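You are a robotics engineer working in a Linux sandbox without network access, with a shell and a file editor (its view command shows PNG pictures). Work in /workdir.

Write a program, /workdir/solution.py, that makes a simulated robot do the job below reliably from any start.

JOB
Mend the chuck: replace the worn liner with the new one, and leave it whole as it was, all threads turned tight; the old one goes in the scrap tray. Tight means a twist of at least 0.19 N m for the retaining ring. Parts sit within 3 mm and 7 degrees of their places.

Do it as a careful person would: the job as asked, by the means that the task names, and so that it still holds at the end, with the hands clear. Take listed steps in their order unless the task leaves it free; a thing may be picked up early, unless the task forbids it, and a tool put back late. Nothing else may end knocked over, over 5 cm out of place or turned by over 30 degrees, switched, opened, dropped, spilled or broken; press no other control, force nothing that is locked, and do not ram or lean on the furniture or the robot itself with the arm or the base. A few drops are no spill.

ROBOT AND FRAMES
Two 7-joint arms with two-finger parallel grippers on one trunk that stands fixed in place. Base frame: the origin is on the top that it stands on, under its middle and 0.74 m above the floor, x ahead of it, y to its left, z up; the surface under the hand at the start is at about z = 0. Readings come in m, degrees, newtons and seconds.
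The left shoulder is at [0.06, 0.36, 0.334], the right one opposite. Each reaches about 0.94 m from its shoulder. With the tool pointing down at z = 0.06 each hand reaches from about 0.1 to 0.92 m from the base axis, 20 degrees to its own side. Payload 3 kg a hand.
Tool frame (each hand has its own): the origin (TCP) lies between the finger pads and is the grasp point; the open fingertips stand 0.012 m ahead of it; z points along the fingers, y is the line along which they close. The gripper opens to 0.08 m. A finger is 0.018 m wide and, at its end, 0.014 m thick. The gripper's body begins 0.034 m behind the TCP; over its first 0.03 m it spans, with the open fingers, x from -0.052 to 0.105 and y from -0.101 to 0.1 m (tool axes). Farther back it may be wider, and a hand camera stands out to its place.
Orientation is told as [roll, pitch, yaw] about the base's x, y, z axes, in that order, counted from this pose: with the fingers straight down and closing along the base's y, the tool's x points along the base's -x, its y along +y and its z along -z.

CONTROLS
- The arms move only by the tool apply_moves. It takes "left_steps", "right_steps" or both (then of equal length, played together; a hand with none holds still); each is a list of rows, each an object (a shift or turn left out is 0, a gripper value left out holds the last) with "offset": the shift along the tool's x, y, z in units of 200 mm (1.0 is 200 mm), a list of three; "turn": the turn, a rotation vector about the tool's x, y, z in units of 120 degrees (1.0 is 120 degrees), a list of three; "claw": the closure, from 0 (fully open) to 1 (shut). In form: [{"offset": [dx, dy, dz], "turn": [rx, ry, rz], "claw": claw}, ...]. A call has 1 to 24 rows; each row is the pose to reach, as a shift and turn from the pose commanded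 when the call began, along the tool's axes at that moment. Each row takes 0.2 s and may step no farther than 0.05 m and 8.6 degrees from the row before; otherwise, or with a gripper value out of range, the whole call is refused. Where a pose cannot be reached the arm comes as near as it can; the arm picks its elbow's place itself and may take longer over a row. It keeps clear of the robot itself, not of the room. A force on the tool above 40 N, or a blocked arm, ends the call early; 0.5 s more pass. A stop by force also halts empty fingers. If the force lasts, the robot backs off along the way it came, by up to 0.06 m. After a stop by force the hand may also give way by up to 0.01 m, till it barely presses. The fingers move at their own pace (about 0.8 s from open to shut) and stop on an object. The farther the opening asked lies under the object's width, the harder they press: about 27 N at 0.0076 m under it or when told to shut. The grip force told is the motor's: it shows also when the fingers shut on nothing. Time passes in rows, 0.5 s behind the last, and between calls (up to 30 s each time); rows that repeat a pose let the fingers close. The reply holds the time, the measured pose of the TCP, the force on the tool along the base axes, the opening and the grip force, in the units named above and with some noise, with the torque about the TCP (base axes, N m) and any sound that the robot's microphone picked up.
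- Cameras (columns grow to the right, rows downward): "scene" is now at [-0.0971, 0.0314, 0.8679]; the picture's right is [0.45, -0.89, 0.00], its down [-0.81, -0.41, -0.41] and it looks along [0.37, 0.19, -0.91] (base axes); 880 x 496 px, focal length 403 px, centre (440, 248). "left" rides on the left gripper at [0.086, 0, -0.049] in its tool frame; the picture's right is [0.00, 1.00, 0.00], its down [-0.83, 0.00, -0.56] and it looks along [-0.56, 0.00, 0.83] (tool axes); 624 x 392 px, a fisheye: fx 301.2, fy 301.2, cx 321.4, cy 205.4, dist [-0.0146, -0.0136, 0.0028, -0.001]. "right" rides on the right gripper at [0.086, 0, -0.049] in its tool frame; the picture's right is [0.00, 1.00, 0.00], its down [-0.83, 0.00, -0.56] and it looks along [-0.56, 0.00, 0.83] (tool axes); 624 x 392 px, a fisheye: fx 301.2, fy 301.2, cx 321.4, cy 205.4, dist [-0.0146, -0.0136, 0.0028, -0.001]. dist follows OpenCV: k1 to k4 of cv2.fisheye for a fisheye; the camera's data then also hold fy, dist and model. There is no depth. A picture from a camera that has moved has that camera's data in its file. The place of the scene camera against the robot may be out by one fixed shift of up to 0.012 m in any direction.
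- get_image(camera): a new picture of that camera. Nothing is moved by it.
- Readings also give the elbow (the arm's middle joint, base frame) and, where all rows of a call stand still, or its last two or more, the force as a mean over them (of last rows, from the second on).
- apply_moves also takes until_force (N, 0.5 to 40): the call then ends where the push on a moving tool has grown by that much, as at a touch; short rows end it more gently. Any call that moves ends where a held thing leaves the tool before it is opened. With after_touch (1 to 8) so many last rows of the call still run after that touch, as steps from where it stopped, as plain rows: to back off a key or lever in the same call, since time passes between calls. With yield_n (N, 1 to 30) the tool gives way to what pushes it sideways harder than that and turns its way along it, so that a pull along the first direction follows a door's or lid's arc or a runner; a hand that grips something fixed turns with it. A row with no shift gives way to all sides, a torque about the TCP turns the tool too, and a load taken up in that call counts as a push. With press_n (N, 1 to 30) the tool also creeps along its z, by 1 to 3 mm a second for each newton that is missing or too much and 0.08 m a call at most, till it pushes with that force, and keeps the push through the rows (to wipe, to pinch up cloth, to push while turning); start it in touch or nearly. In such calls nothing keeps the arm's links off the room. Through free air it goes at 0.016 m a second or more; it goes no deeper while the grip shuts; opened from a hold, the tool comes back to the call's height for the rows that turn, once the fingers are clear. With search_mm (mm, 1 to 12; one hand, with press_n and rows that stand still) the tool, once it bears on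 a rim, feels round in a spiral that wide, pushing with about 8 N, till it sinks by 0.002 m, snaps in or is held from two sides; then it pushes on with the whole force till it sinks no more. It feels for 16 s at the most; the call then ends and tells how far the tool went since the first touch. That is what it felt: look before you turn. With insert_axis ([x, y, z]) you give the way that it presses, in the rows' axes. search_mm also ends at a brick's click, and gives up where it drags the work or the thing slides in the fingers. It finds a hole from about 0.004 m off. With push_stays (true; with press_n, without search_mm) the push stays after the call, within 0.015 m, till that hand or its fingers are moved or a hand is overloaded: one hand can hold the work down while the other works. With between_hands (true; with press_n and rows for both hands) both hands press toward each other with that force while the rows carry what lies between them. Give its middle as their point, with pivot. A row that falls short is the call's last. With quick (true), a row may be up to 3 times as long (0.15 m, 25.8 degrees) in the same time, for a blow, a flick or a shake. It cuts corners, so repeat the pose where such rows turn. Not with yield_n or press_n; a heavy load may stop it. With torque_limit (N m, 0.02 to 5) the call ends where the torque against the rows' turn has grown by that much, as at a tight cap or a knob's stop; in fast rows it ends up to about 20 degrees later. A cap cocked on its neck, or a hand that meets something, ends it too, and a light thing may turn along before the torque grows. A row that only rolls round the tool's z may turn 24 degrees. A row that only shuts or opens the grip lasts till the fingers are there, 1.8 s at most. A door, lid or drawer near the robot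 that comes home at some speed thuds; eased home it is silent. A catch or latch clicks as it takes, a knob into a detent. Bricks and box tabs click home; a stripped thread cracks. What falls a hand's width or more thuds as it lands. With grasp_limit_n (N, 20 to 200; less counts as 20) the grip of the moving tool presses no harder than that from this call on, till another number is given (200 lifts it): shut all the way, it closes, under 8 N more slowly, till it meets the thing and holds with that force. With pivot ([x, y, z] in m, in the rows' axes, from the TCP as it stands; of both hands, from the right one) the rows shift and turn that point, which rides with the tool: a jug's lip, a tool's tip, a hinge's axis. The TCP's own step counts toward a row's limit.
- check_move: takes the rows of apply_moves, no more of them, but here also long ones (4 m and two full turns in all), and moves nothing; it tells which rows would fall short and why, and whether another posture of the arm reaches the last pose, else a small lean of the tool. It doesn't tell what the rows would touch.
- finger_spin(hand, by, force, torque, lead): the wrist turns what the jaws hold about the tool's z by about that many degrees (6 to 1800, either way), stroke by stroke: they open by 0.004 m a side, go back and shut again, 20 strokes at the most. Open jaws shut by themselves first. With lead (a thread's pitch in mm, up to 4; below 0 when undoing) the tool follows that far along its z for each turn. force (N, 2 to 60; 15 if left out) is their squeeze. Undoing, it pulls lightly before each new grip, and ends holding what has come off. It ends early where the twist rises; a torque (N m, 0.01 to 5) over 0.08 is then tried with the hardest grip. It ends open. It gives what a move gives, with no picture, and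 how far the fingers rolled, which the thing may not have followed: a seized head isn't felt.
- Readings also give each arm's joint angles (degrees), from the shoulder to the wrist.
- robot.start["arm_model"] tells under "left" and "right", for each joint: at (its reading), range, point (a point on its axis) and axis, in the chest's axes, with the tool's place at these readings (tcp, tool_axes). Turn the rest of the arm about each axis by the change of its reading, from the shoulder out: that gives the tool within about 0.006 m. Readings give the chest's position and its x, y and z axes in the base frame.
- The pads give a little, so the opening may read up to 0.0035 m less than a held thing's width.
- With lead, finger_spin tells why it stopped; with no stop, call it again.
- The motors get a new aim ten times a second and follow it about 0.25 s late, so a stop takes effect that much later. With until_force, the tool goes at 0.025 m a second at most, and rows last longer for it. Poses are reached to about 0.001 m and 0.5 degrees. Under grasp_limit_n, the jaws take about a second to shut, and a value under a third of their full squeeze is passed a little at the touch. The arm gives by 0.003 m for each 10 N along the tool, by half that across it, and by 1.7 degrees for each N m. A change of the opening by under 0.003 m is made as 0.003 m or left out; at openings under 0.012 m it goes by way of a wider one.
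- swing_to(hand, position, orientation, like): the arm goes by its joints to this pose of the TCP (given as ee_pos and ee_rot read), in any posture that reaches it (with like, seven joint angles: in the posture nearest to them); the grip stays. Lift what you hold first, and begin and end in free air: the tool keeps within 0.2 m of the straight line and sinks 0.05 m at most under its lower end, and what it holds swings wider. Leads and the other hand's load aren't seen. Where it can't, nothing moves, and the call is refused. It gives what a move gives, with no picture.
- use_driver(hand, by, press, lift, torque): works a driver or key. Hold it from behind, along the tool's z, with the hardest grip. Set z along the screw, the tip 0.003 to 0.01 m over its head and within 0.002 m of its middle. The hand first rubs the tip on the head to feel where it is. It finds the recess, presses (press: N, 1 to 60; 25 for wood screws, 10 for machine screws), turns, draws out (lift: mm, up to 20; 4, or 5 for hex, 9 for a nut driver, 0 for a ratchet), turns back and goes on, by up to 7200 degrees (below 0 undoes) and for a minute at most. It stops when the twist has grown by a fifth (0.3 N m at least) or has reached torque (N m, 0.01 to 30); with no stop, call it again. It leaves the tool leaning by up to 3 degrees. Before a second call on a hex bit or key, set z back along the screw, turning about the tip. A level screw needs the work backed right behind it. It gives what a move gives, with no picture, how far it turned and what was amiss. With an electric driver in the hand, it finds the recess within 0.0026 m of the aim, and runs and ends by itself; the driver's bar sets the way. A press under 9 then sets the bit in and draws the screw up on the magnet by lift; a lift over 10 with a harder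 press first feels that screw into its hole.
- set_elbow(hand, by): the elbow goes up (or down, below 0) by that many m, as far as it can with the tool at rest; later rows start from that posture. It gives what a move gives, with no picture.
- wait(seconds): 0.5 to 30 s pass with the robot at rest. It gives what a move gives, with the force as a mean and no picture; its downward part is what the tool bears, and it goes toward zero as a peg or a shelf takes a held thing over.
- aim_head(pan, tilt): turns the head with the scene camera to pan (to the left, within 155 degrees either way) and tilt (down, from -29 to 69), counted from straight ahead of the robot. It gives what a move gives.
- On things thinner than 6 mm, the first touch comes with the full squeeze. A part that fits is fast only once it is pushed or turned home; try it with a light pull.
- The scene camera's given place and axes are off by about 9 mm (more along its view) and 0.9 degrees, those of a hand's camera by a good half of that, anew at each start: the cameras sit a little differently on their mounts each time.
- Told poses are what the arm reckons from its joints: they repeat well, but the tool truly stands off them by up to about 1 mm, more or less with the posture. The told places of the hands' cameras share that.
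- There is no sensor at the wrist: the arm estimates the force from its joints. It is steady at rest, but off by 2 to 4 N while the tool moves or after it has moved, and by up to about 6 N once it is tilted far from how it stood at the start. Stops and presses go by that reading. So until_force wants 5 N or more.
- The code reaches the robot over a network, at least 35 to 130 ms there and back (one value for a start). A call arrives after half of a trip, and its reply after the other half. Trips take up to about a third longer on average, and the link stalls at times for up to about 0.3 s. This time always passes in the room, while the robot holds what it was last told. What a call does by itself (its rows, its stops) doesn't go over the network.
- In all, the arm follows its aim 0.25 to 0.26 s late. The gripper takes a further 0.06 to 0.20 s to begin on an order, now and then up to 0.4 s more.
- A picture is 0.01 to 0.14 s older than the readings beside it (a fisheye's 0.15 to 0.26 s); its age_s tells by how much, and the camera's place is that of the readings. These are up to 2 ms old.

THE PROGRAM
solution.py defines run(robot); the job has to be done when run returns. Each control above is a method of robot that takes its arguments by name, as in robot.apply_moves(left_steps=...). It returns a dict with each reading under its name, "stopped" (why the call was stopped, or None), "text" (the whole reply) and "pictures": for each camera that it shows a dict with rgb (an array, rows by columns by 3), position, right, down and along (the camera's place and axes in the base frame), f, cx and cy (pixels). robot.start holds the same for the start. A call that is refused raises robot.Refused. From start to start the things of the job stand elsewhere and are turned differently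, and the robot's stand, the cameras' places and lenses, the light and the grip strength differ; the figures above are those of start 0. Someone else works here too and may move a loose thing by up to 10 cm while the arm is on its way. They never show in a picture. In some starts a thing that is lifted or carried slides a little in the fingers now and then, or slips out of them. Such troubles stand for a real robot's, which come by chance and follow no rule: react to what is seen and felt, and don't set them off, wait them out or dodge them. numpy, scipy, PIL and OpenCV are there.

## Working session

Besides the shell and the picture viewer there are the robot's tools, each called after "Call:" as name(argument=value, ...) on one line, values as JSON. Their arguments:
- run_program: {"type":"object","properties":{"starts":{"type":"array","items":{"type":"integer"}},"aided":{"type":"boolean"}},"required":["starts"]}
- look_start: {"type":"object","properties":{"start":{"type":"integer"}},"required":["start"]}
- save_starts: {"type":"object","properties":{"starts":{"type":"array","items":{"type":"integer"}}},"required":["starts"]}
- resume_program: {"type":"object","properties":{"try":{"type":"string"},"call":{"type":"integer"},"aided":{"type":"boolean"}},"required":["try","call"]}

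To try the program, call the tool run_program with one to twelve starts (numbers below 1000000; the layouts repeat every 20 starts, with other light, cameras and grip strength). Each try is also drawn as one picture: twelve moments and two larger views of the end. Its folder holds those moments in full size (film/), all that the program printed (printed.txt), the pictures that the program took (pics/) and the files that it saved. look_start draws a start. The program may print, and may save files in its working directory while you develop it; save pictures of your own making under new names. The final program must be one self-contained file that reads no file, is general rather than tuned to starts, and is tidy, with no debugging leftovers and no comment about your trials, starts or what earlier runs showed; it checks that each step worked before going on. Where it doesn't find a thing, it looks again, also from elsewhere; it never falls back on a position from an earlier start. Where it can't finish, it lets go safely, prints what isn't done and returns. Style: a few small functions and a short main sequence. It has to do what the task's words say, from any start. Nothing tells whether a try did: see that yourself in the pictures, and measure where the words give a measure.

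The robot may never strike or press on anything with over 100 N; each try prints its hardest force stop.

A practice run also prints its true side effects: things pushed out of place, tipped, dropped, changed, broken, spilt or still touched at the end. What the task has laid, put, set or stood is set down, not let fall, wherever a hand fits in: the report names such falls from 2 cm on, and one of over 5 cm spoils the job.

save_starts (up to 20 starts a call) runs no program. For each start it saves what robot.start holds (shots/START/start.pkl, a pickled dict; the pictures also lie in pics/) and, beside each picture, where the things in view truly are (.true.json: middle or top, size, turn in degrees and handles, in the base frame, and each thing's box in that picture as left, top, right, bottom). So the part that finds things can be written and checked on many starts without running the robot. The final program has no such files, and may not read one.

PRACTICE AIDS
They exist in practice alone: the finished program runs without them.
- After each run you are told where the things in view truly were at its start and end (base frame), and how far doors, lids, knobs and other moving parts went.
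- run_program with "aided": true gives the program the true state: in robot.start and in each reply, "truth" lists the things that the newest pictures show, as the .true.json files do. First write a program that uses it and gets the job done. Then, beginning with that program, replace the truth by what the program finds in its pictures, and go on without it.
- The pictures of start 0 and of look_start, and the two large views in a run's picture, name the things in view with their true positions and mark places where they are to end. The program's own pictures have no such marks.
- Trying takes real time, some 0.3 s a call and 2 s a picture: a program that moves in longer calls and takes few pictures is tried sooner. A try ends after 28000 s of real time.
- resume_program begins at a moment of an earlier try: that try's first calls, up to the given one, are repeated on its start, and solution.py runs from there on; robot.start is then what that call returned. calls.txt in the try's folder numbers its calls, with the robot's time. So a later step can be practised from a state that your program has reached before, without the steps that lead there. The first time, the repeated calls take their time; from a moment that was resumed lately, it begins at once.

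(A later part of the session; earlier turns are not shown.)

```bash
cd /workdir; cat dev/p2_vision.py
```

```text
class View:
    """A picture, as rays and as colours measured against the bench mat."""

    def __init__(self, picture, mount=np.zeros(6)):
        self.picture = picture
        self.position, self.axes = self.pose(mount)
        v, u = np.indices(picture["rgb"].shape[:2])
        self.rays = self.flatten(np.dstack([u, v]))
        logs = np.log(cv2.GaussianBlur(picture["rgb"].astype(np.float32), (0, 0), 0.8) + 6)
        self.table = self.hit(self.rays, np.zeros(3))
        mat = (np.abs(self.table[..., :2] - [0.24, 0]) < [0.16, 0.35]).all(-1) & (logs.sum(-1) > 9)
        red, self.light, blue = np.moveaxis(logs - np.median(logs[mat] if mat.any() else logs[v > 0], 0), -1, 0)
        a, b = red - self.light, self.light - blue
        yellow = (b > 0.75) & (b > 3.6 * a)
        fringe = cv2.dilate(cv2.erode(yellow.astype(np.uint8), np.ones((3, 3))), np.ones((9, 9))) > 0
        self.colours = {
            "red": (a > 0.5) & (b < 0.45 * a),
            "brown": (a > 0.17) & (a < 0.75) & (b > 0.45 * a) & (b < 1.35 * a) & (self.light < 0),
            "gold": (b > 0.2) & (b > 1.4 * a) & ~fringe,
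            "yellow": yellow,
            "cream": (a + b > 0.11) & (b < 0.3) & (self.light > 0.08),
        }

    def pose(self, mount):
        """Place and axes of the camera, corrected by a shift and a turn on its mount."""
        axes = np.array([self.picture[name] for name in ("right", "down", "along")])
        return self.picture["position"] + mount[:3] @ axes, Rotation.from_rotvec(mount[3:]).as_matrix() @ axes

    def flatten(self, pixels):
        """Where the pixels' rays cross the plane one unit ahead of the camera."""
        lens = self.picture
        xy = (pixels - [lens["cx"], lens["cy"]]) / [lens["f"], lens.get("fy", lens["f"])]
        if "dist" not in lens:
            return xy
        angles = np.linspace(0, 1.35, 300)
        bent = angles * np.polyval([*lens["dist"][::-1], 1], angles ** 2)
        r = np.linalg.norm(xy, axis=-1, keepdims=True) + 1e-9
        return xy / r * np.tan(np.interp(r, bent, angles))

    def hit(self, rays, point, normal=UP):
        ways = rays @ self.axes[:2] + self.axes[2]
        reach = (point - self.position) @ normal / (ways @ normal + 1e-12)
        return self.position + ways * np.where(reach > 0, reach, 99)[..., None]

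    def blobs(self, colour):
        mask = self.colours[colour].astype(np.uint8)
        cores = cv2.morphologyEx(mask, cv2.MORPH_OPEN, np.ones((3, 3)))
        mask &= cv2.dilate(cores, np.ones((3, 3)))
        mask = cv2.morphologyEx(mask, cv2.MORPH_CLOSE, np.ones((5, 5)))
        contours = cv2.findContours(mask, cv2.RETR_EXTERNAL, cv2.CHAIN_APPROX_NONE)[0]
        return [c[:, 0] for c in contours if cv2.contourArea(c) > 12]

    def spot(self, thing, z, least=0.65, most=1.45):
        """Place and edge of every blob that has the thing's colour and, at height z, about its size."""
        found = []
        for blob in self.blobs(thing.colour):
            hull = cv2.moments(cv2.convexHull(self.flatten(blob).astype(np.float32)))
            middle = np.array([hull["m10"], hull["m01"]]) / hull["m00"]
            p = self.hit(middle, z * UP)
            radius = np.sqrt(hull["m00"] / np.pi) * (1 + middle @ middle) ** -0.75 * np.linalg.norm(p - self.position)
            if least < radius / thing.radius < most:
                found.append((p, self.flatten(blob[::len(blob) // 150 + 1])))
        return found

    def silhouette(self, points, mount=None):
        position, axes = (self.position, self.axes) if mount is None else self.pose(mount)
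        local = (points - position) @ axes.T
        return ConvexHull(local[:, :2] / np.maximum(local[:, 2:], 0.005))

    def misses(self, edge, points, mount=None):
        """By how many pixels each point of an edge lies outside the silhouette of these points."""
        sides = self.silhouette(points, mount).equations
        outside = (edge @ sides[:, :2].T + sides[:, 2]).max(1) * self.picture["f"]
        return outside / (1 + (edge ** 2).sum(1)) ** 0.75 + 0.5


def fit(sightings, corners, p, R, leeway, sunk=-1.0, calibrate=False):
    """The pose near (p, R) whose silhouette above sunk best follows the edges: (score, p, R, camera's mount)."""
    spread = np.r_[leeway, 0.006, 0.006, 0.015, [0.01] * 3][:12 if calibrate else 6]

    def pose(x):
        return p + x[:3], Rotation.from_rotvec(x[3:6]).as_matrix() @ R

    def misses(x):
        middle, axes = pose(x)
        points = np.maximum(middle + corners @ axes.T, [-np.inf, -np.inf, sunk])
        return np.concatenate([view.misses(edge, points, x[6:] if calibrate else None) for view, edge in sightings])

    def residuals(u, scale):
        miss = misses(u * spread) / scale
        return np.r_[np.sign(miss) * np.sqrt(np.log1p(miss ** 2)), 2 * u]

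    u = np.zeros(len(spread))
    for scale in (8.0, 1.5):
        u = least_squares(residuals, u, args=(scale,), max_nfev=25).x
    return np.mean(np.exp(-(misses(u * spread) / 1.5) ** 2)), *pose(u * spread), (u * spread)[6:]


def flange_side(view, p, R):
    """1 if the ring's narrow bore is at the end that its z points to, -1 if at the other, 0 if no end shows."""
    near = np.sign((view.position - p) @ R[:, 2])
    face = p + near * 0.0145 * R[:, 2]
    if near * (view.position - face) @ R[:, 2] < 0.33 * np.linalg.norm(view.position - face):
        return 0
    x, y, _ = np.moveaxis((view.hit(view.rays, face, R[:, 2]) - face) @ R, -1, 0)
    r, sector = np.hypot(x, y), (np.arctan2(y, x) * 8 / np.pi % 16).astype(int) + 1
    edges = np.hypot(*np.gradient(view.light))
    narrow, wide = (np.median(maximum(edges, sector * (np.abs(r - bore) < 0.0015), np.arange(1, 17)))
                    for bore in (0.0145, 0.0225))
    print("DBG flange %.1f" % (narrow / max(wide, 1e-4)), np.round(R[2, 2], 2))
    return near * (narrow > 2 * wide) - near * (wide > 1.5 * narrow)


def find_leaflet(view):
    """Middle and axes of the leaflet's foot edge; x points behind it."""
    ahead = (np.abs(view.table[..., :2] - [0.6, 0]) < [0.35, 0.6]).all(-1)
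    card = cv2.morphologyEx((view.colours["cream"] & ahead).astype(np.uint8), cv2.MORPH_OPEN, np.ones((3, 3)))
    count, labels, sizes, _ = cv2.connectedComponentsWithStats(cv2.dilate(card, np.ones((5, 5))))
    if count < 2:
        raise Trouble("the leaflet is not in sight")
    points = view.table[(labels == 1 + np.argmax(sizes[1:, cv2.CC_STAT_AREA])) & (card > 0)]
    depth = lambda R: np.mean(points @ R[:, 0]) - np.percentile(points @ R[:, 0], 0.2)
    R = min((turn("z", yaw) for yaw in np.arange(-40, 40, 0.5)), key=depth)
    behind, along = (points @ R).T[:2]
    foot = np.percentile(behind, 0.2)
    return R @ [foot, np.mean(np.percentile(along[behind < foot + 0.04], [1, 99])), 0], R
```

```bash
cd /workdir; cat dev/p3_hand.py
```

```text
class Hand:
    """One arm. aim is the pose last commanded, load the part held with its pose in the tool's frame."""

    def __init__(self, robot, side):
        self.robot, self.side = robot, side
        self.sign = 1 if side == "right" else -1
        self.shoulder = np.array(robot.start["arm_model"][side]["point"][0])
        self.mount, self.chuck, self.load, self.parked = np.zeros(6), None, None, False
        self.read(robot.start, anew=True)

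    def read(self, reply, anew=False):
        self.p = np.array(reply[self.side + "_ee_pos"])
        self.R = turn("xyz", reply[self.side + "_ee_rot"]) @ DOWN
        self.opening, self.joints = reply[self.side + "_opening"], reply[self.side + "_joint angles"]
        stopped = reply["stopped"] or ("out of reach" if "out of reach" in reply["text"] else "")
        if stopped or anew:
            self.aim = self.p, self.R
        if self.load and (self.opening < 0.012 or "left the tool" in stopped):
            part, self.load = self.load[0], None
            part.p = at(self.p, part.half[2])
            raise Trouble(f"the {part.name} slipped out of the fingers")
        return stopped

    def send(self, rows, **options):
        return self.read(self.robot.apply_moves(**{self.side + "_steps": rows}, **options), "press_n" in options)

    def view(self):
        return View(self.robot.get_image(camera=self.side)["pictures"][self.side], self.mount)

    def room(self, *places):
        """The arm works badly when it is folded up near its own shoulder."""
        return min(apart(place, self.shoulder) for place in places)

    def easy_yaw(self, p):
        """The yaw at which the wrist is in the middle of its range."""
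        x, y = (p - self.shoulder)[:2]
        return np.degrees(np.arctan2(y, x)) + 45 * self.sign

    def handy(self, p, yaws):
        """Those yaws that the wrist can take at p, the nearest first."""
        easy = self.easy_yaw(p)
        now = wrap(yaw_of(self.R) - self.easy_yaw(self.p))
        offsets = [offset for offset in wrap(np.array(yaws) - easy) if abs(offset) < 150]
        return [easy + offset for offset in sorted(offsets, key=lambda o: abs(o - now) + 0.6 * abs(o))]

    def shape(self, opening, loaded=False):
        """Points of fingers, body, camera and wrist in the tool's frame."""
        inner = opening / 2
        finger = np.vstack([block((-0.009, 0.009), (inner, inner + 0.014), (-0.012, 0.012)),
                            block((-0.012, 0.012), (inner, inner + 0.028), (-0.037, -0.012))])
        points = [finger, finger * [1, -1, 1], block((-0.026, 0.026), (-0.102, 0.102), (-0.06, -0.034)),
                  block((-0.053, 0.108), (-0.017, 0.017), (-0.087, -0.046)),
                  prism(24, (0.045, -0.1), (0.06, -0.18), (0.06, -0.25))]
        return np.vstack(points + ([self.load_corners()] if loaded and self.load else []))

    def load_corners(self):
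        part, offset, axes = self.load
        return offset + part.corners @ axes.T

    def line(self, start, goal, step=0.03):
        """Poses from start to goal, rolling the way round that the wrist allows."""
        yaw0, yaw1 = (self.easy_yaw(p) + wrap(yaw_of(R) - self.easy_yaw(p)) for p, R in (start, goal))
        lean = turn("z", -yaw0) @ start[1]
        change = Rotation.from_matrix(lean.T @ turn("z", -yaw1) @ goal[1]).as_rotvec()
        angle = abs(yaw1 - yaw0) + np.degrees(np.linalg.norm(change))
        count = int(max(np.linalg.norm(goal[0] - start[0]) / step, angle / 8)) + 1
        return [(start[0] + (goal[0] - start[0]) * t,
                 turn("z", yaw0 + (yaw1 - yaw0) * t) @ lean @ Rotation.from_rotvec(change * t).as_matrix())
                for t in np.arange(1, count + 1) / count]

    def rows(self, poses):
        p0, R0 = self.aim
        rows, last = [], np.zeros(3)
        for p, R in poses:
            short = Rotation.from_matrix(R0.T @ R).as_rotvec(degrees=True)
            long = short * (1 - 360 / max(np.linalg.norm(short), 1e-6))
            last = min(short, long, key=lambda way: np.linalg.norm(way - last))
            rows.append({"offset": list(R0.T @ (p - p0) / 0.2), "turn": list(last / 120)})
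        return rows

    def wrist_bend(self, p, R):
        """Roughly how many degrees the fingers are bent in from the forearm's line. Past zero the wrist flips."""
        r = self.room(p)
        return 100 * max(r, 0.4) + 120 * p[2] - 33 - 78 * R[:2, 2] @ (p - self.shoulder)[:2] / r

    def reaches(self, poses):
        if min(self.wrist_bend(*pose) for pose in poses) < min(0, self.wrist_bend(*self.aim) - 2):
            return False
        rows = self.rows(poses)[::-1][::len(poses) // 24 + 1][::-1]
        return "fall short" not in " ".join(self.robot.check_move(**{self.side + "_steps": rows}))

    def follow(self, poses, **options):
        for k in range(0, len(poses), 20):
            rows = self.rows(poses[k:k + 20])
            self.aim = poses[k:k + 20][-1]
            stopped = self.send(rows, **options)
            if stopped:
                return stopped
        return ""

    def go(self, poses):
        stopped = self.follow(poses)
        if stopped:
            raise Trouble(f"the {self.side} hand was held up: {stopped}")

    def move(self, p, R):
        self.go(self.line(self.aim, (p, R)))

    def swing(self, p, R):
        """Go there by the joints, to the posture that has the elbow on top."""
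        easy = self.easy_yaw(p)
        like = [self.sign * easy - 45, 0, 0, 130, 0, 60, self.sign * wrap(easy - yaw_of(R)) - 45]
        angles = Rotation.from_matrix(R @ DOWN).as_euler("xyz", degrees=True)
        if self.read(self.robot.swing_to(hand=self.side, position=list(p), orientation=list(angles), like=like), True):
            raise Trouble(f"the {self.side} arm was held up")

    def untwist(self):
        """Rise and straighten an arm that is wrung, before its elbow swings out. Tells whether it was."""
        twisted = (abs(self.joints[2]) > 60 or abs(self.joints[4]) > 100) and not self.load
        if twisted:
            self.move(self.aim[0] + 0.1 * UP, self.aim[1])
            self.swing(*self.aim)
        return twisted

    def settle(self):
        """Take up most of what the arm stands off its aim."""
        p, R = self.aim
        self.aim = p + 0.7 * (self.p - p), R
        self.move(p, R)

    def slide(self, z, force):
        """Go straight up or down to z, or until something resists. Tells the height reached."""
        p, R = self.aim
        if "row's line" in self.follow(self.line(self.aim, (at(p, z), R), 0.003), until_force=force):
            self.aim = at(p, self.p[2]), R
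        return self.p[2]

    def undo(self, degrees):
        """Roll anticlockwise, rising with the thread."""
        rise = PITCH * degrees / 360
        self.aim = self.aim[0] + rise * UP, turn("z", degrees) @ self.aim[1]
        return self.send([{"offset": [0, 0, -rise * t / 0.2], "turn": [0, 0, -degrees * t / 120]}
                          for t in np.arange(1, 13) / 12])

    def jaws(self, opening):
        self.load = None
        self.send([{"claw": 1 - opening / 0.08}])

    def grip(self, part):
        self.jaws(0)
        if not 0.015 < self.opening < part.span:
            raise Trouble(f"the fingers missed the {part.name}")
        self.load = part, self.R.T @ (part.p - self.p) * [1, 0, 1], self.R.T @ part.R

    def pick(self, part, p, R):
        self.move(at(p, self.aim[0][2]), R)
        if self.slide(p[2], 9) > p[2] + 0.003:
            raise Trouble(f"the fingers met something on their way to the {part.name}")
        self.grip(part)
        if self.slide(p[2] + 0.02, 15) < p[2] + 0.012:
            raise Trouble(f"the {part.name} is stuck")

    def release(self):
        part, offset, axes = self.load
        part.p, part.R = self.p + self.R @ offset, self.R @ axes
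        self.jaws(part.span)
```

```bash
cd /workdir; cat dev/p4_bench.py
```

```text
class Bench:
    """What stands where, and the ways of looking at, fetching and setting down things."""

    def __init__(self, robot):
        self.robot = robot
        self.hands = Hand(robot, "left"), Hand(robot, "right")
        liner = prism(6, (0.0196, -0.013), (0.0196, 0.013))
        self.ring = Thing("ring", "gold", prism(32, (0.028, -0.0145), (0.028, 0.013), (0.0265, 0.0145)))
        self.new, self.worn = Thing("new liner", "red", liner), Thing("worn liner", "brown", liner)
        self.tray = Thing("scrap tray", "yellow", prism(4, (1.31, -1), (1.414, 1)) * TRAY_HALF)
        self.things = self.ring, self.new, self.worn, self.tray
        self.chuck = self.leaflet = self.socket_yaw = self.fitter = None
        self.scene_shift = np.zeros(3)

    def on_chuck(self, part):
        return apart(part.p, self.chuck) < 0.02

    def in_tray(self, p, margin=0.0):
        return (np.abs((p - self.tray.p) @ self.tray.R)[..., :2] < TRAY_HALF[:2] - margin).all(-1)

    def behind_leaflet(self, p, margin=0.0):
        behind, along, _ = ((p - self.leaflet[0]) @ self.leaflet[1]).T
        return np.where(np.abs(along) < LEAFLET_HALF + margin, behind + margin, -1)

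    def ground(self, points, margin, but=None):
        """Height of whatever stands under these points, all grown sideways by the margin."""
        tops = [np.clip(LEAFLET_SLOPE * self.behind_leaflet(points, margin + 0.005), 0, LEAFLET_TOP)]
        tops += [height * (apart(points, self.chuck) < radius + margin) for radius, height in CHUCK_STEPS]
        behind, beside, _ = (points - self.chuck).T
        tops += [height * (behind > x - margin) * (np.abs(beside) > y - margin) for x, y, height in WALLS_AND_BINS]
        for thing in self.things:
            if thing is self.tray and thing.p is not None:
                inside = self.in_tray(points, TRAY_WALL + margin)
                tops.append(np.where(inside, TRAY_FLOOR, 2 * TRAY_HALF[2] * self.in_tray(points, -margin)))
            elif thing is not but and thing.p is not None:
                outline = thing.outline()
                tops.append(outline[:, 2].max() * (apart(points, thing.p) < apart(outline, thing.p).max() + margin))
        return np.max(tops, 0)

    def lowest(self, p, R, shape, margin, but=None, floor=0.0):
        """The least height over p at which a tool of this shape and with these axes is above everything."""
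        points = shape @ R.T
        return np.max(np.maximum(self.ground(p + points, margin, but), floor) - points[:, 2])

    def clear_height(self, hand, p, R):
        shape, held = hand.shape(hand.opening, loaded=True), hand.load and hand.load[0]
        return self.lowest(p, R, shape, 0.015, held, floor=0.03) + 0.011

    def route(self, hand, p, R):
        """A way to (p, R) that passes just over what is in between, so that nothing could fall far."""
        track = [hand.aim] + hand.line((at(hand.aim[0], 0), hand.aim[1]), (at(p, 0), R), 0.018)
        heights = maximum_filter1d([self.clear_height(hand, *pose) for pose in track], 3)
        stops = [(at(q, max(z, min(p[2], hand.aim[0][2]))), axes) for (q, axes), z in zip(track, heights)]
        stops = [hand.aim, *stops, (p, R)]
        return [pose for a, b in zip(stops, stops[1:]) for pose in hand.line(a, b)]

    def travel(self, hand, p, R):
        p = at(p, max(p[2], self.clear_height(hand, p, R)))
        hand.untwist()
        hand.go(self.route(hand, p, R))
        if hand.untwist():
            hand.move(p, R)

    def best_hand(self, *places):
        return max(self.hands, key=lambda hand: (bool(hand.load), hand.room(*places)))

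    def gate(self, hand):
        """The pose, high over the chuck, by which a hand comes and goes."""
        p = at(self.chuck + [0.03, 0.05 * hand.sign, 0], 0.33)
        return p, tool(hand.easy_yaw(p))

    def park(self, hand):
        """Rise clear of the bench and wait high up, ahead of the shoulder."""
        if not hand.parked:
            if self.chuck is None:
                hand.move(at(hand.aim[0], 0.5), hand.aim[1])
            else:
                self.travel(hand, *self.gate(hand))
            hand.swing(hand.shoulder + [0.42, 0, 0.52], tool(0))
            hand.parked = True

    def use(self, hand):
        """Bring this hand over the bench, and the other one out of its way."""
        for other in self.hands:
            if other is not hand:
                self.park(other)
        if hand.parked:
            hand.parked = False
            hand.swing(*self.gate(hand))
        return hand

    def overview(self, pan=0):
        """Place things roughly with the scene camera."""
        for hand in self.hands:
            self.park(hand)
        self.robot.aim_head(pan=pan, tilt=66)
        view = View(self.robot.get_image(camera="scene")["pictures"]["scene"])
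        if self.chuck is None:
            self.leaflet = find_leaflet(view)
        for thing in self.things if self.chuck is not None else (self.ring, self.new, self.tray):
            z = RING_SEAT if self.chuck is None and thing is self.ring else thing.half[2]
            for p, edge in view.spot(thing, z):
                if self.on_bench(p + self.scene_shift):
                    thing.p = p + self.scene_shift
                    thing.R = self.poses(view, thing, p, edge)[0][2] if thing is self.tray else np.eye(3)

    def on_bench(self, p):
        return -0.05 < p[0] < 0.72 and abs(p[1]) < 0.62 and self.behind_leaflet(p) < 0.005

    def poses(self, view, thing, p, edge, chuck=None):
        """Fit the ways in which the thing may rest at p, or on the chuck. Gives (score, p, R), the best first."""
        yaws = {self.ring: [0], self.tray: [0, 45, 90, 135]}.get(thing, [0, 30])
        floor = TRAY_FLOOR * (thing is not self.tray and self.tray.p is not None and self.in_tray(p))
        starts, leeway, sunk = [(at(p, floor + thing.half[2]), turn("z", yaw)) for yaw in yaws], ON_BENCH, -1
        if chuck is not None:
            starts, leeway = [(at(chuck, p[2]), R) for _, R in starts], ON_CHUCK
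            sunk = -1 if thing is self.ring else CHUCK_STEPS[0][1]
        elif thing is not self.tray:
            starts += [(at(p, floor + thing.half[0]), turn("yz", [90, yaw])) for yaw in (0, 45, 90, 135)]
        fits = [fit([(view, edge)], thing.corners, *start, leeway, sunk)[:3] for start in starts]
        fits.sort(key=lambda result: -result[0])
        if fits[0][0] < 0.4 and thing is not self.tray:
            score, p, R, _ = fit([(view, edge)], thing.corners, *fits[0][1:], ASKEW, sunk)
            fits.append((score - 0.15, p, R))
        return sorted(fits, key=lambda result: -result[0])

    def look(self, hand, thing, view, within=1.0):
        """Find the thing in a picture of this hand's camera. Tells how far off it was, or None."""
        fits = [self.poses(view, thing, p, edge)[0] for p, edge in view.spot(thing, thing.half[2], most=1.6)
                if self.on_bench(p) and apart(p, hand.p) < within]
        if thing is not self.tray:
            fits += [self.poses(view, thing, p, edge, hand.chuck)[0] for p, edge in view.spot(thing, 0.082)
                     if apart(p, hand.chuck) < 0.025]
        score, p, R = max(fits, key=lambda result: result[0], default=(0, None, None))
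        if score < 0.33:
            return None
        side = flange_side(view, p, R) or R[:, 2] @ thing.R[:, 2] if thing is self.ring else R[2, 2]
        if side < 0:
            R = R @ turn("x", 180)
        moved = 1.0 if thing.p is None else np.linalg.norm(p - thing.p)
        thing.p, thing.R = p, R
        return moved

    def glance(self, hand):
        """Follow the loose things round a loaded hand. Tells whether one has been moved."""
        view = hand.view()
        moves = {thing: self.look(hand, thing, view, 0.12) for thing in self.things
                 if thing is not hand.load[0] and (thing.p is None or not self.on_chuck(thing))}
        if self.tray.p is not None and self.in_tray(hand.p) and moves[self.tray] is None:
            self.locate(self.tray)
            return True
        return any(moved and moved > 0.012 for moved in moves.values())

    def hover(self, hand, place, twist=0):
        """Bring the camera over a place, or as near to it as the arm can. Tells whether it got there."""
        z = 0.15 if apart(place, self.chuck) < 0.02 else 0.12
        for share in (0, 0.3, 0.6, 1):
            p = at(place + share * (self.chuck - place), z)
            R = tool(hand.easy_yaw(p) + twist)
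            p[2] = max(z, self.clear_height(hand, p, R))
            if hand.room(p) > 0.27 and hand.reaches(self.route(hand, p, R)):
                self.travel(hand, p, R)
                return True
        return False

    def locate(self, thing, *goals):
        """Find the thing afresh: where it was, then where the scene camera shows it, then all round the chuck."""
        around = [self.chuck + [dx, dy, 0] for dx, dy in ((-0.1, -0.15), (0.05, -0.2), (0.05, 0.2), (-0.1, 0.15))]
        for place, twist in [(None, 0), (None, 130), (None, -130)] + [(p, t) for p in around for t in (-90, 90)]:
            if twist == -130:
                self.overview()
            place = thing.p if place is None else place
            if place is not None:
                hand = self.use(self.best_hand(place, *goals))
                if self.hover(hand, place, twist) and self.look(hand, thing, hand.view()) is not None:
                    return
        raise Trouble(f"the {thing.name} is nowhere to be seen")

    def survey(self, hand, part, calibrate=False):
        """Measure a part on the chuck from three sides."""
        sightings = []
        for twist in (-110, 0, 110):
            if self.hover(hand, self.chuck, twist):
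                view = hand.view()
                seen = [(apart(p, self.chuck), edge) for p, edge in view.spot(part, part.p[2])]
                sightings += [(view, edge) for off, edge in sorted(seen, key=lambda s: s[0])[:1] if off < 0.05]
        if len(sightings) < 2:
            raise Trouble(f"the {part.name} is not to be seen on the chuck")
        leeway = [0.02, 0.02, 1e-6 if calibrate else 0.01, 1e-6, 1e-6, 1]
        sunk = -1 if part is self.ring else CHUCK_STEPS[0][1]
        start = at(self.chuck, part.p[2])
        score, p, R, mount = max((fit(sightings, part.corners, start, turn("z", yaw), leeway, sunk, calibrate)
                                  for yaw in (0, 30)), key=lambda result: result[0])
        if score < 0.28:
            raise Trouble(f"the {part.name} does not sit straight on the chuck")
        part.p, part.R = p, R
        if calibrate:
            hand.mount, hand.chuck = mount, at(p, 0)

    def grasp_for(self, hand, part, ways):
        """The first of these (yaws, tilt, tilt to set down with) that leaves room round the part and is in reach."""
        lift = 0.010 if part is not self.ring and part.lean() < 30 else 0.003
        shape, tried = hand.shape(part.span), set()
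        for margin, (yaws, tilt, final) in product((0.015, 0.008, 0.003), ways):
            for yaw, more in product(hand.handy(part.p, yaws), (0, 0.004, 0.008)):
                R = tool(yaw, tilt)
                p = part.p + at(-0.008 * R[:, 2], lift + more)
                if (yaw, tilt) not in tried and self.lowest(p, R, shape, margin, part) < p[2] - 0.0025:
                    tried.add((yaw, tilt))
                    if hand.reaches(self.route(hand, p, R)):
                        return hand, p, R, final
        return None

    def plan(self, part, goal, upright):
        """Hand, grasp and the tilt to set the part down with; that is None if it can go straight to the goal."""
        lean, around = part.lean(), np.arange(0, 360, 10)
        if 30 < lean < 150:
            yaws = around = np.degrees(np.arctan2(part.R[1, 2], part.R[0, 2])) + np.array([180, 0])
        else:
            yaws = around if part is self.ring else yaw_of(part.R) + np.arange(30, 390, 60)
        hand = self.best_hand(part.p, goal)
        if not (upright and (lean > 5 or self.on_chuck(part))) and hand.room(part.p, goal) > 0.3:
            grasp = self.grasp_for(self.use(hand), part, [(yaws, 0, None)])
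            if grasp:
                return grasp
        from_top = yaws[:1] if part is self.ring and lean < 150 else yaws
        tips = [(from_top, tilt, min(tilt + lean - 15, 57)) for tilt in (-28, -14, 0)]
        shifts = [(yaws, 0, 0)] + [(around, tilt, tilt) for tilt in (-32, -16, 20, 40)]
        for ways in (tips, shifts) if upright and lean > 45 else (shifts,):
            for hand in sorted(self.hands, key=lambda hand: -hand.room(part.p)):
                self.hover(self.use(hand), self.chuck)
                grasp = self.grasp_for(hand, part, ways)
                if grasp:
                    return grasp
        raise Trouble(f"neither hand can get at the {part.name}")

    def fetch(self, part, goal, upright=True):
        """Pick the part up for the goal. If it has tumbled or stands awkwardly, stand it on a better spot first."""
        for _ in range(12):
            hand, p, R, tilt = self.plan(part, goal, upright)
            hand.jaws(part.span)
            place, axis = part.p, part.R[:, 2]
            self.travel(hand, p + 0.055 * UP, R)
            hand.settle()
            moved = 0 if part is self.worn and self.on_chuck(part) else self.look(hand, part, hand.view())
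            if moved is None:
                self.locate(part, goal)
            elif moved < 0.005 and abs(part.R[:, 2] @ axis) > 0.97:
                if tilt is None and part is self.new:
                    R = turn("z", (yaw_of(part.R) - yaw_of(R)) % 60 - 30) @ R
                hand.pick(part, p + part.p - place, R)
                if tilt is None:
                    return hand
                self.put(hand, lambda: self.free_spots(hand), tilt)
                self.locate(part, goal)
        raise Trouble(f"the {part.name} will not come to rest where it can be taken")

    def free_spots(self, hand):
        """Open places on the mat: near, roomy, and handy for this hand and the one that works the chuck."""
        grid = block((0.16, 0.46), (-0.26, 0.26), (0, 0), step=0.025)[::2]
        cramped = sum(self.ground(grid, margin, hand.load[0]) > 0 for margin in (0.05, 0.06, 0.07))
        folded = sum(np.maximum(0, least - apart(grid, arm.shoulder)) for arm, least in
                     ((hand, 0.42), (self.fitter, 0.42), (self.hands[0], 0.3), (self.hands[1], 0.3)))
        cost = apart(grid, hand.p) + 0.04 * cramped + 3 * folded
        return [spot for spot in grid[np.argsort(cost)] if self.ground(spot, 0.042, hand.load[0]) == 0][:25]

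    def landing(self, hand, spots, tilt):
        part, offset, _ = hand.load
        for margin in (0.015, 0.005):
            for spot in spots:
                for yaw in hand.handy(spot, np.arange(0, 360, 30)):
                    R = tool(yaw, tilt)
                    p = at(spot - R @ offset, spot[2] - (hand.load_corners() @ R[2]).min())
                    if self.lowest(p, R, hand.shape(part.span), margin, part) < p[2] - 0.002 \
                            and hand.reaches(self.route(hand, p, R)):
                        return p, R
        raise Trouble(f"there is no place to set the {part.name} down")

    def put(self, hand, spots, tilt=0):
        """Set the load down by touch on the first of spots() that is, on a last look, still right."""
        for _ in range(4):
            self.travel(hand, *self.landing(hand, spots(), tilt))
            if not self.glance(hand):
                break
        p, R = self.landing(hand, spots(), tilt)
        self.travel(hand, p, R)
        if hand.slide(p[2] - 0.004, 5) > p[2] + 0.012 and hand.slide(p[2] - 0.004, 7) > p[2] + 0.012:
            raise Trouble(f"something is under the {hand.load[0].name}")
        hand.release()

    def seat(self, hand, yaws, entered):
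        """Lower the load onto the chuck and feel for the way in, until its middle is below entered."""
        part, offset, _ = hand.load
        R = tool(hand.handy(self.chuck, yaws)[0])
        self.travel(hand, hand.chuck - R @ offset, R)
        hand.settle()
        depth = entered + offset[2]
        if hand.slide(depth - 0.012, 5) > depth:
            hand.send([{}] * 2, press_n=6, search_mm=3)
        if hand.p[2] > depth + 0.002:
            raise Trouble(f"the {part.name} does not go onto the chuck")
        hand.release()

    def let_go(self):
        """Set down whatever is held, and open the fingers."""
        for hand in self.hands:
            if hand.load and self.attempt(hand.slide, hand.p[2] + 0.02, 12) and hand.load:
                self.attempt(self.put, hand, lambda: self.free_spots(hand))
            if hand.load:
                self.attempt(hand.slide, 0.015, 5)
            if not hand.parked:
                hand.jaws(0.078)

    def attempt(self, step, *arguments):
        try:
            step(*arguments)
        except (Trouble, self.robot.Refused) as why:
            print(f"{step.__name__}: {why}")
            return False
        return True
```

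```bash
cd /workdir; cat dev/p5_job.py; cat dev/logger.py; cat dev/drops.py; cat dev/tr.py; cat dev/sum.py; cat dev/ed.py; cat build.sh
```

```text
def survey_bench(bench):
    """Find everything with the scene camera, then measure the chuck and each hand's camera on the ring."""
    for pan in (0, 20, -20):
        if bench.chuck is None and bench.attempt(bench.overview, pan) and bench.ring.p is not None:
            bench.chuck = at(bench.ring.p, 0)
    if bench.chuck is None:
        raise Trouble("the chuck is not in sight")
    for hand in sorted(bench.hands, key=lambda hand: hand.room(bench.chuck)):
        if hand.chuck is None:
            bench.survey(bench.use(hand), bench.ring, calibrate=True)
            shift = hand.chuck - bench.chuck
            for thing in (bench.new, bench.tray):
                thing.p = None if thing.p is None else thing.p + shift
            bench.leaflet = bench.leaflet[0] + shift, bench.leaflet[1]
            bench.chuck, bench.scene_shift = hand.chuck, bench.scene_shift + shift
    bench.fitter, bench.worn.p = bench.best_hand(bench.chuck), at(bench.chuck, LINER_SEAT)


def unscrew(bench, ring):
    """Turn the ring back by half turns, then little by little, until a light pull lifts it. Gives the hand."""
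    hand = bench.use(bench.fitter)
    strokes = [180] * (6 if ring.p[2] < RING_SEAT + 0.003 else 0) + [15, 15, 30, 60, 120, 180, 180]
    ring.p = at(hand.chuck, np.clip(ring.p[2], RING_SEAT, RING_UNSCREWED))
    start = tool(hand.easy_yaw(bench.chuck) - 90)
    hand.jaws(ring.span)
    bench.travel(hand, ring.p, start)
    hand.settle()
    for degrees in strokes:
        hand.move(ring.p + 0.003 * UP, start)
        hand.grip(ring)
        hand.undo(degrees)
        z = hand.p[2]
        if hand.slide(z + 0.025, 10) > z + 0.012:
            return hand
        hand.slide(z, 5)
        hand.release()
        ring.p = at(hand.chuck, min(ring.p[2], RING_UNSCREWED))
    raise Trouble("the ring does not come off")


def take_ring_off(bench):
    """If the ring is on the chuck, screwed on or loose, take it off and stand it on the mat."""
    ring = bench.ring
    bench.locate(ring, bench.chuck)
    if bench.on_chuck(ring):
        loose = ring.p[2] > RING_UNSCREWED + 0.004
        hand = bench.fetch(ring, bench.chuck, upright=False) if loose else unscrew(bench, ring)
        bench.put(hand, lambda: bench.free_spots(hand))
        bench.locate(ring, bench.chuck)


def scrap_worn_liner(bench):
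    """Note how the hexagon lies in the socket, then move the worn liner to the tray."""
    worn, tray = bench.worn, bench.tray
    if bench.socket_yaw is None:
        bench.survey(bench.use(bench.fitter), worn)
        bench.socket_yaw = yaw_of(worn.R)
    else:
        bench.locate(worn)
    if tray.p is None or bench.in_tray(worn.p):
        bench.locate(tray)
    if not bench.in_tray(worn.p, TRAY_WALL):
        hand = bench.fetch(worn, tray.p, upright=False)
        bench.put(hand, lambda: [at(tray.p, TRAY_FLOOR)])
        bench.locate(tray)
        bench.locate(worn)
    if not bench.in_tray(worn.p, TRAY_WALL):
        raise Trouble("the worn liner lies outside the tray")


def fit_new_liner(bench):
    new = bench.new
    bench.locate(new, bench.chuck)
    bench.seat(bench.fetch(new, bench.chuck), bench.socket_yaw + np.arange(30, 390, 60), LINER_SEAT + 0.008)
    bench.survey(bench.use(bench.fitter), new)
    if new.p[2] > LINER_SEAT + 0.002:
        raise Trouble("the new liner is not down in its socket")


def screw_ring_on(bench):
    ring = bench.ring
    take_ring_off(bench)
    hand = bench.fetch(ring, bench.chuck)
    bench.seat(hand, [hand.easy_yaw(bench.chuck)], RING_UNSCREWED + 0.003)
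    hand = bench.use(bench.fitter)
    hand.jaws(ring.span)
    hand.move(at(hand.chuck, hand.aim[0][2]), tool(hand.easy_yaw(bench.chuck)))
    hand.move(at(hand.chuck, RING_UNSCREWED + 0.003), hand.aim[1])
    tight = 0
    for _ in range(5):
        reply = bench.robot.finger_spin(hand=hand.side, by=1300, lead=PITCH * 1000, torque=TWIST, force=25)
        tight = tight + 1 if "twist" in hand.read(reply, anew=True) else 0
        if tight == 2:
            break
    hand.jaws(ring.span)
    ring.p = at(hand.chuck, RING_SEAT)
    bench.survey(hand, ring)
    if tight < 2 or ring.p[2] > RING_SEAT + 0.0015:
        raise Trouble("the ring did not go down tight")


def run(robot):
    bench = Bench(robot)
    steps = [survey_bench, take_ring_off, scrap_worn_liner, fit_new_liner, screw_ring_on]
    failures = 0
    while steps and failures < 6:
        if bench.attempt(steps[0], bench):
            steps, failures = steps[1:], 0
        else:
            failures += 1
            bench.attempt(bench.let_go)
    for hand in bench.hands:
        bench.attempt(bench.park, hand)
    print("not done: " + ", ".join(step.__name__ for step in steps) if steps else "the chuck is mended")

# ---- dev logger
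import pickle as _pk, json as _js
_run = run
class _Log:
    def __init__(s, robot):
        s._r = robot; s._f = open('log.txt', 'w'); s.start = robot.start; s.Refused = robot.Refused; s._n = 0; s._k = 0; s._last = robot.start
    def __getattr__(s, name):
        f = getattr(s._r, name)
        def call(**kw):
            r = f(**kw); s._n += 1
            side = 'left' if ('left_steps' in kw or kw.get('hand') == 'left') else 'right'
            rows = kw.get(side + '_steps'); o = {k: v for k, v in kw.items() if not k.endswith('_steps') and k not in ('position', 'orientation', 'like', 'hand', 'camera')}
            line = '%d %s %s %s' % (s._n, name[:5], side[0], o or '')
            if rows: line += ' n%d d%s w%s %s' % (len(rows), np.round(np.array(rows[-1].get('offset', [0] * 3)) * 200, 1), np.round(np.array(rows[-1].get('turn', [0] * 3)) * 120), 'claw %.2f' % rows[-1]['claw'] if 'claw' in rows[-1] else '')
            if side + '_ee_pos' in r:
                s._last = r
                line += ' | t%.0f %s %s op %.4f F%s q%s' % (r['t'], r[side + '_ee_pos'], r[side + '_ee_rot'], r[side + '_opening'], np.round(r[side + '_ft_force']).astype(int), np.round(r[side + '_joint angles']).astype(int))
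            if name == 'get_image':
                s._k += 1
                pic = dict(r['pictures'][kw['camera']])
                _pk.dump(dict(mount={h.side: h.mount for h in _B[0].hands}, pic=pic, cam=kw['camera'], truth=r.get('truth'), last={k: v for k, v in s._last.items() if k not in ('pictures', 'text', 'truth')}), open('shot%03d.pkl' % s._n, 'wb'))
                if r.get('truth'): line += ' ' + ' '.join('%s%s y%s t%s' % (x['name'][:3], x['centre'], x['yaw'], x['tilt']) for x in r['truth'] if x['name'] in ('new liner', 'worn liner', 'retaining ring'))
            else:
                line += ' ' + ' / '.join(l.replace('the force on the tool', 'F').replace('stopped in row', 'STOP').split('; the commanded')[0][:130] for l in r['text'].split('\n') if not l.startswith(('left_', 'right_', 'chest', 'head', 't:')) and 'joints allow' not in l and 'stops so far' not in l)
            s._f.write(line + '\n'); s._f.flush()
            return r
        return call
def run(robot):
    _run(_Log(robot))
import builtins as _b
_look, _survey, _attempt = Bench.look, Bench.survey, Bench.attempt
_L = []; _B = []; _bi = Bench.__init__
def _bin(s, robot): _bi(s, robot); _B.append(s)
Bench.__init__ = _bin
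def _note(t): _L[0]._f.write(t + '\n')
def print(*a):
    t = ' '.join(str(x) for x in a); _note('## ' + t)
    if not t.startswith('DBG'): _b.print(t[:170], '@%d' % _L[0]._n)
def _desc(t): return '%s %s yaw%.1f lean%.0f' % (t.name, np.round(t.p, 4), yaw_of(t.R), t.lean())
def _lk(s, hand, thing, view, *a):
    m = _look(s, hand, thing, view, *a); _note('   LOOK ' + (thing.name + ' none' if m is None else _desc(thing) + ' moved %.1f' % (m * 1000))); return m
def _sv(s, hand, part, calibrate=False):
    _survey(s, hand, part, calibrate); _note('   SURVEY ' + _desc(part))
Bench.look, Bench.survey = _lk, _sv
def run(robot):
    _L.append(_Log(robot)); _run(_L[0])

# ---- dev: drop parts on purpose while they are carried near the chuck
_go, _init = Hand.go, Bench.__init__
_S = {}
def _in(s, robot):
    _init(s, robot); _S['b'] = s
    _S['rng'] = np.random.default_rng(int(abs(robot.start['left_ee_pos'][0] * 1e4) + robot.start['pictures']['scene']['rgb'].astype(int).sum() % 1000))
    _S['left'] = {'ring': 2, 'new liner': 1, 'worn liner': 1}
Bench.__init__ = _in
def _dropgo(s, poses):
    b, rng = _S['b'], _S['rng']
    near = [k for k, (p, R) in enumerate(poses) if s.load and p[2] > 0.085 and apart(p, b.chuck) < 0.06]
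    if len(near) > 1 and len(poses) > 4 and _S['left'][s.load[0].name] > 0 and rng.random() < 0.75:
        part = s.load[0]; _S['left'][part.name] -= 1
        k = max(0, int(rng.choice(near)) - 1)
        if k > 12: _go(s, poses[:k - 6]); poses = poses[k - 6:]; k = 6
        poses = poses[:k + 3]; rows = s.rows(poses)
        for r in rows[k:]: r['claw'] = 0.0
        s.aim, s.load = poses[-1], None
        s.send(rows)
        part.p = at(s.p, part.half[2])
        raise Trouble('DROP ' + part.name)
    _go(s, poses)
Hand.go = _dropgo
import sys,re
d,a,b=sys.argv[1],int(sys.argv[2]),int(sys.argv[3]); only=len(sys.argv)>4
n=0; chk=[]
for l in open('runs/'+d+'/log.txt'):
    l=l.rstrip(); m=re.match(r'(\d+) (\w+) ([lr])',l)
    if m: n=int(m[1])
    if not a<=n<=b: continue
    if m and m[2]=='check':
        chk.append('ok' if 'every row' in l else 'x'); continue
    if chk and not only: print('   chk',len(chk),chk[-1])
    chk=[]
    if m and m[2]=='get_i':
        print(n,'PIC',re.sub(r'\.0\b','',' '.join(re.findall(r'(?:new|wor|ret)\[[^\]]*\] y\S+ t\S+',l))).replace(', ',','))
    elif m:
        k=re.search(r'(\{[^}]*\})?.*?(claw \S+)? \| t\S+ (\[[^\]]*\]) (\[[^\]]*\]) op (\S+) F(\[[^\]]*\]) q(\[[^\]]*\])(.*)',l[m.end():].strip())
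        if k and (not only or k[8].strip() and 'as much' not in k[8]): print(n,m[2][:2],m[3],(k[1] or '').replace("'",''),k[2] or '',k[3].replace(', ',','),[round(x) for x in eval(k[4])],k[5][:5],re.sub(r'\s+',' ',k[6]),re.sub(r'\s+',' ',k[7]),k[8][:130])
    elif 'none' not in l or not only: print(l[:150])
import sys,glob,re,numpy as np
for d in sorted(glob.glob('runs/'+sys.argv[1]),key=lambda d:int(d.split('start')[1])):
    L=open(d+'/log.txt').read().split('\n'); T={}; errs=[]; sv=[]; spin=[]; hard=[]; fl=[]; srch=[]; nchk=0
    for l in L:
        if ' get_i ' in l:
            T={m[0]:(np.array(eval(m[1])),float(m[2])) for m in re.findall(r'(new|wor|ret)(\[[^\]]*\]) y(\S+) t',l)}
        m=re.match(r'\s+(LOOK|SURVEY) (ring|new|worn)[a-z ]* \[([^\]]*)\] yaw(\S+)',l)
        if m:
            k={'ring':'ret','new':'new','worn':'wor'}[m[2]]
            if k in T:
                e=(np.array([float(x) for x in m[3].split()])-T[k][0])*1000
                if m[1]=='SURVEY': sv.append('%s%.1f/%.1f'%(m[2][0],np.hypot(*e[:2]),e[2])+('' if k=='ret' else '/%.1f°'%((float(m[4])-T[k][1]+30)%60-30)))
                else: errs.append('%s%.0f'%(m[2][0],np.linalg.norm(e)))
        if ' finge ' in l: spin.append(re.search(r'rolled: (\S+)',l)[1]+('T' if 'twist' in l else '?'))
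        if 'passed its limit' in l or 'blocked' in l or 'out of reach' in l and 'apply' in l: hard.append(l.split()[0]+('F' if 'passed' in l else 'R'))
        if 'DBG flange' in l: fl.append(l.split()[3])
        if 'search_mm' in l: srch.append(l.split()[0]+('s' if 'sank' in l else '-'))
        nchk+=' check ' in l
    print(d.split('_')[1],'spin',*spin,'| hard',*hard,'| search',*srch,'| flange',*fl,'| chk',nchk)
    if errs: print('    look',*errs,'| survey',*sv)
def sub(f,a,b):
    s=open(f).read(); assert s.count(a)==1,(f,a,s.count(a)); open(f,'w').write(s.replace(a,b))
def cut(f,a,b,new):
    s=open(f).read(); i=s.index(a); k=s.index(b,i) if b else len(s); open(f,'w').write(s[:i]+new+s[k:])
p1,v,h,b,j=['/workdir/dev/'+n+'.py' for n in ('p1_base','p2_vision','p3_hand','p4_bench','p5_job')]
#!/bin/bash
cd /workdir; cat dev/p1_base.py dev/p2_vision.py dev/p3_hand.py dev/p4_bench.py dev/p5_job.py "$@" > solution.py; python3 -m py_compile solution.py && wc -l solution.py
```

```bash
cd /workdir; ./build.sh dev/logger.py; python3 dev/tr.py 029_start7 140 175
```

```text
863 solution.py
140 ap r {until_force: 5}  [0.2568,0.1433,0.0273] [0, 0, 150] 0.022 [-1 0 2] [ 55 32 12 127 -16 22 -70]  STOP 14 (right hand): F changed by as much as was asked
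141 ap r  claw 0.26 [0.2568,0.1433,0.0272] [0, 0, 150] 0.059 [-1 0 1] [ 55 32 12 127 -16 22 -70] 
   chk 1 ok
143 ap r   [0.2572,0.1435,0.1199] [0, 0, 114] 0.059 [0 1 0] [ 58 19 10 129 -6 32 -41] 
144 PIC new[0.142,-0.226,0.013] y89 t0 ret[0.367,0.063,0.015] y-125 t0 wor[0.258,0.142,0.017] y0 t0
   LOOK scrap tray [0.2569 0.1423 0.014 ] yaw65.9 lean0 moved 1.2
   chk 1 ok
146 ap r   [0.2569,0.1434,0.1196] [0, 0, 114] 0.059 [0 0 0] [ 58 19 10 129 -6 32 -41] 
147 PIC new[0.142,-0.226,0.013] y89 t0 ret[0.367,0.063,0.015] y-125 t0 wor[0.258,0.142,0.017] y0 t0
   LOOK worn liner [0.2594 0.1424 0.017 ] yaw8.0 lean0 moved 3.1
148 ap r   [0.2608,-0.0407,0.3305] [0, 0, 103] 0.059 [ 0 -1 0] [ 53 -30 4 149 3 62 -47] 
   chk 2 ok
153 ap l   [0.1695,-0.185,0.1203] [0, 0, -124] 0.075 [-1 -1 0] [ 71 20 7 126 -5 33 -42] 
154 PIC new[0.142,-0.226,0.013] y89 t0 ret[0.367,0.063,0.015] y-125 t0 wor[0.258,0.142,0.017] y0 t0
   LOOK new liner [ 0.1421 -0.2267  0.013 ] yaw28.8 lean0 moved 1.2
   chk 1 ok
156 ap l  claw 0.26 [0.1697,-0.185,0.1203] [0, 0, -124] 0.058 [ 0 -1 0] [ 71 20 7 126 -5 33 -42] 
157 ap l   [0.1469,-0.2199,0.0783] [0, 0, -122] 0.058 [0 0 1] [ 76 30 5 119 -5 32 -37]  left hand out of reach, approached as far as the arm can: row 5 (row 5: the arm would meet the other arm; short by 0.007 m and 0.
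## fit_new_liner: the left hand was held up: out of reach
158 ap l  claw 0.03 [0.147,-0.2199,0.0784] [0, 0, -122] 0.077 [-1 0 1] [ 76 30 5 119 -5 32 -37] 
   chk 2 ok
161 ap l   [0.1688,-0.1855,0.1202] [0, 0, -124] 0.077 [ 0 -1 0] [ 72 20 6 126 -4 34 -42] 
162 PIC new[0.142,-0.226,0.013] y89 t0 ret[0.367,0.063,0.015] y-125 t0 wor[0.258,0.142,0.017] y0 t0
   LOOK new liner [ 0.1415 -0.227   0.013 ] yaw28.1 lean0 moved 0.8
   chk 6 ok
169 ap l   [0.2303,-0.0902,0.1509] [0, 0, -114] 0.077 [ 0 -1 0] [ 65 7 4 141 -2 32 -43] 
```

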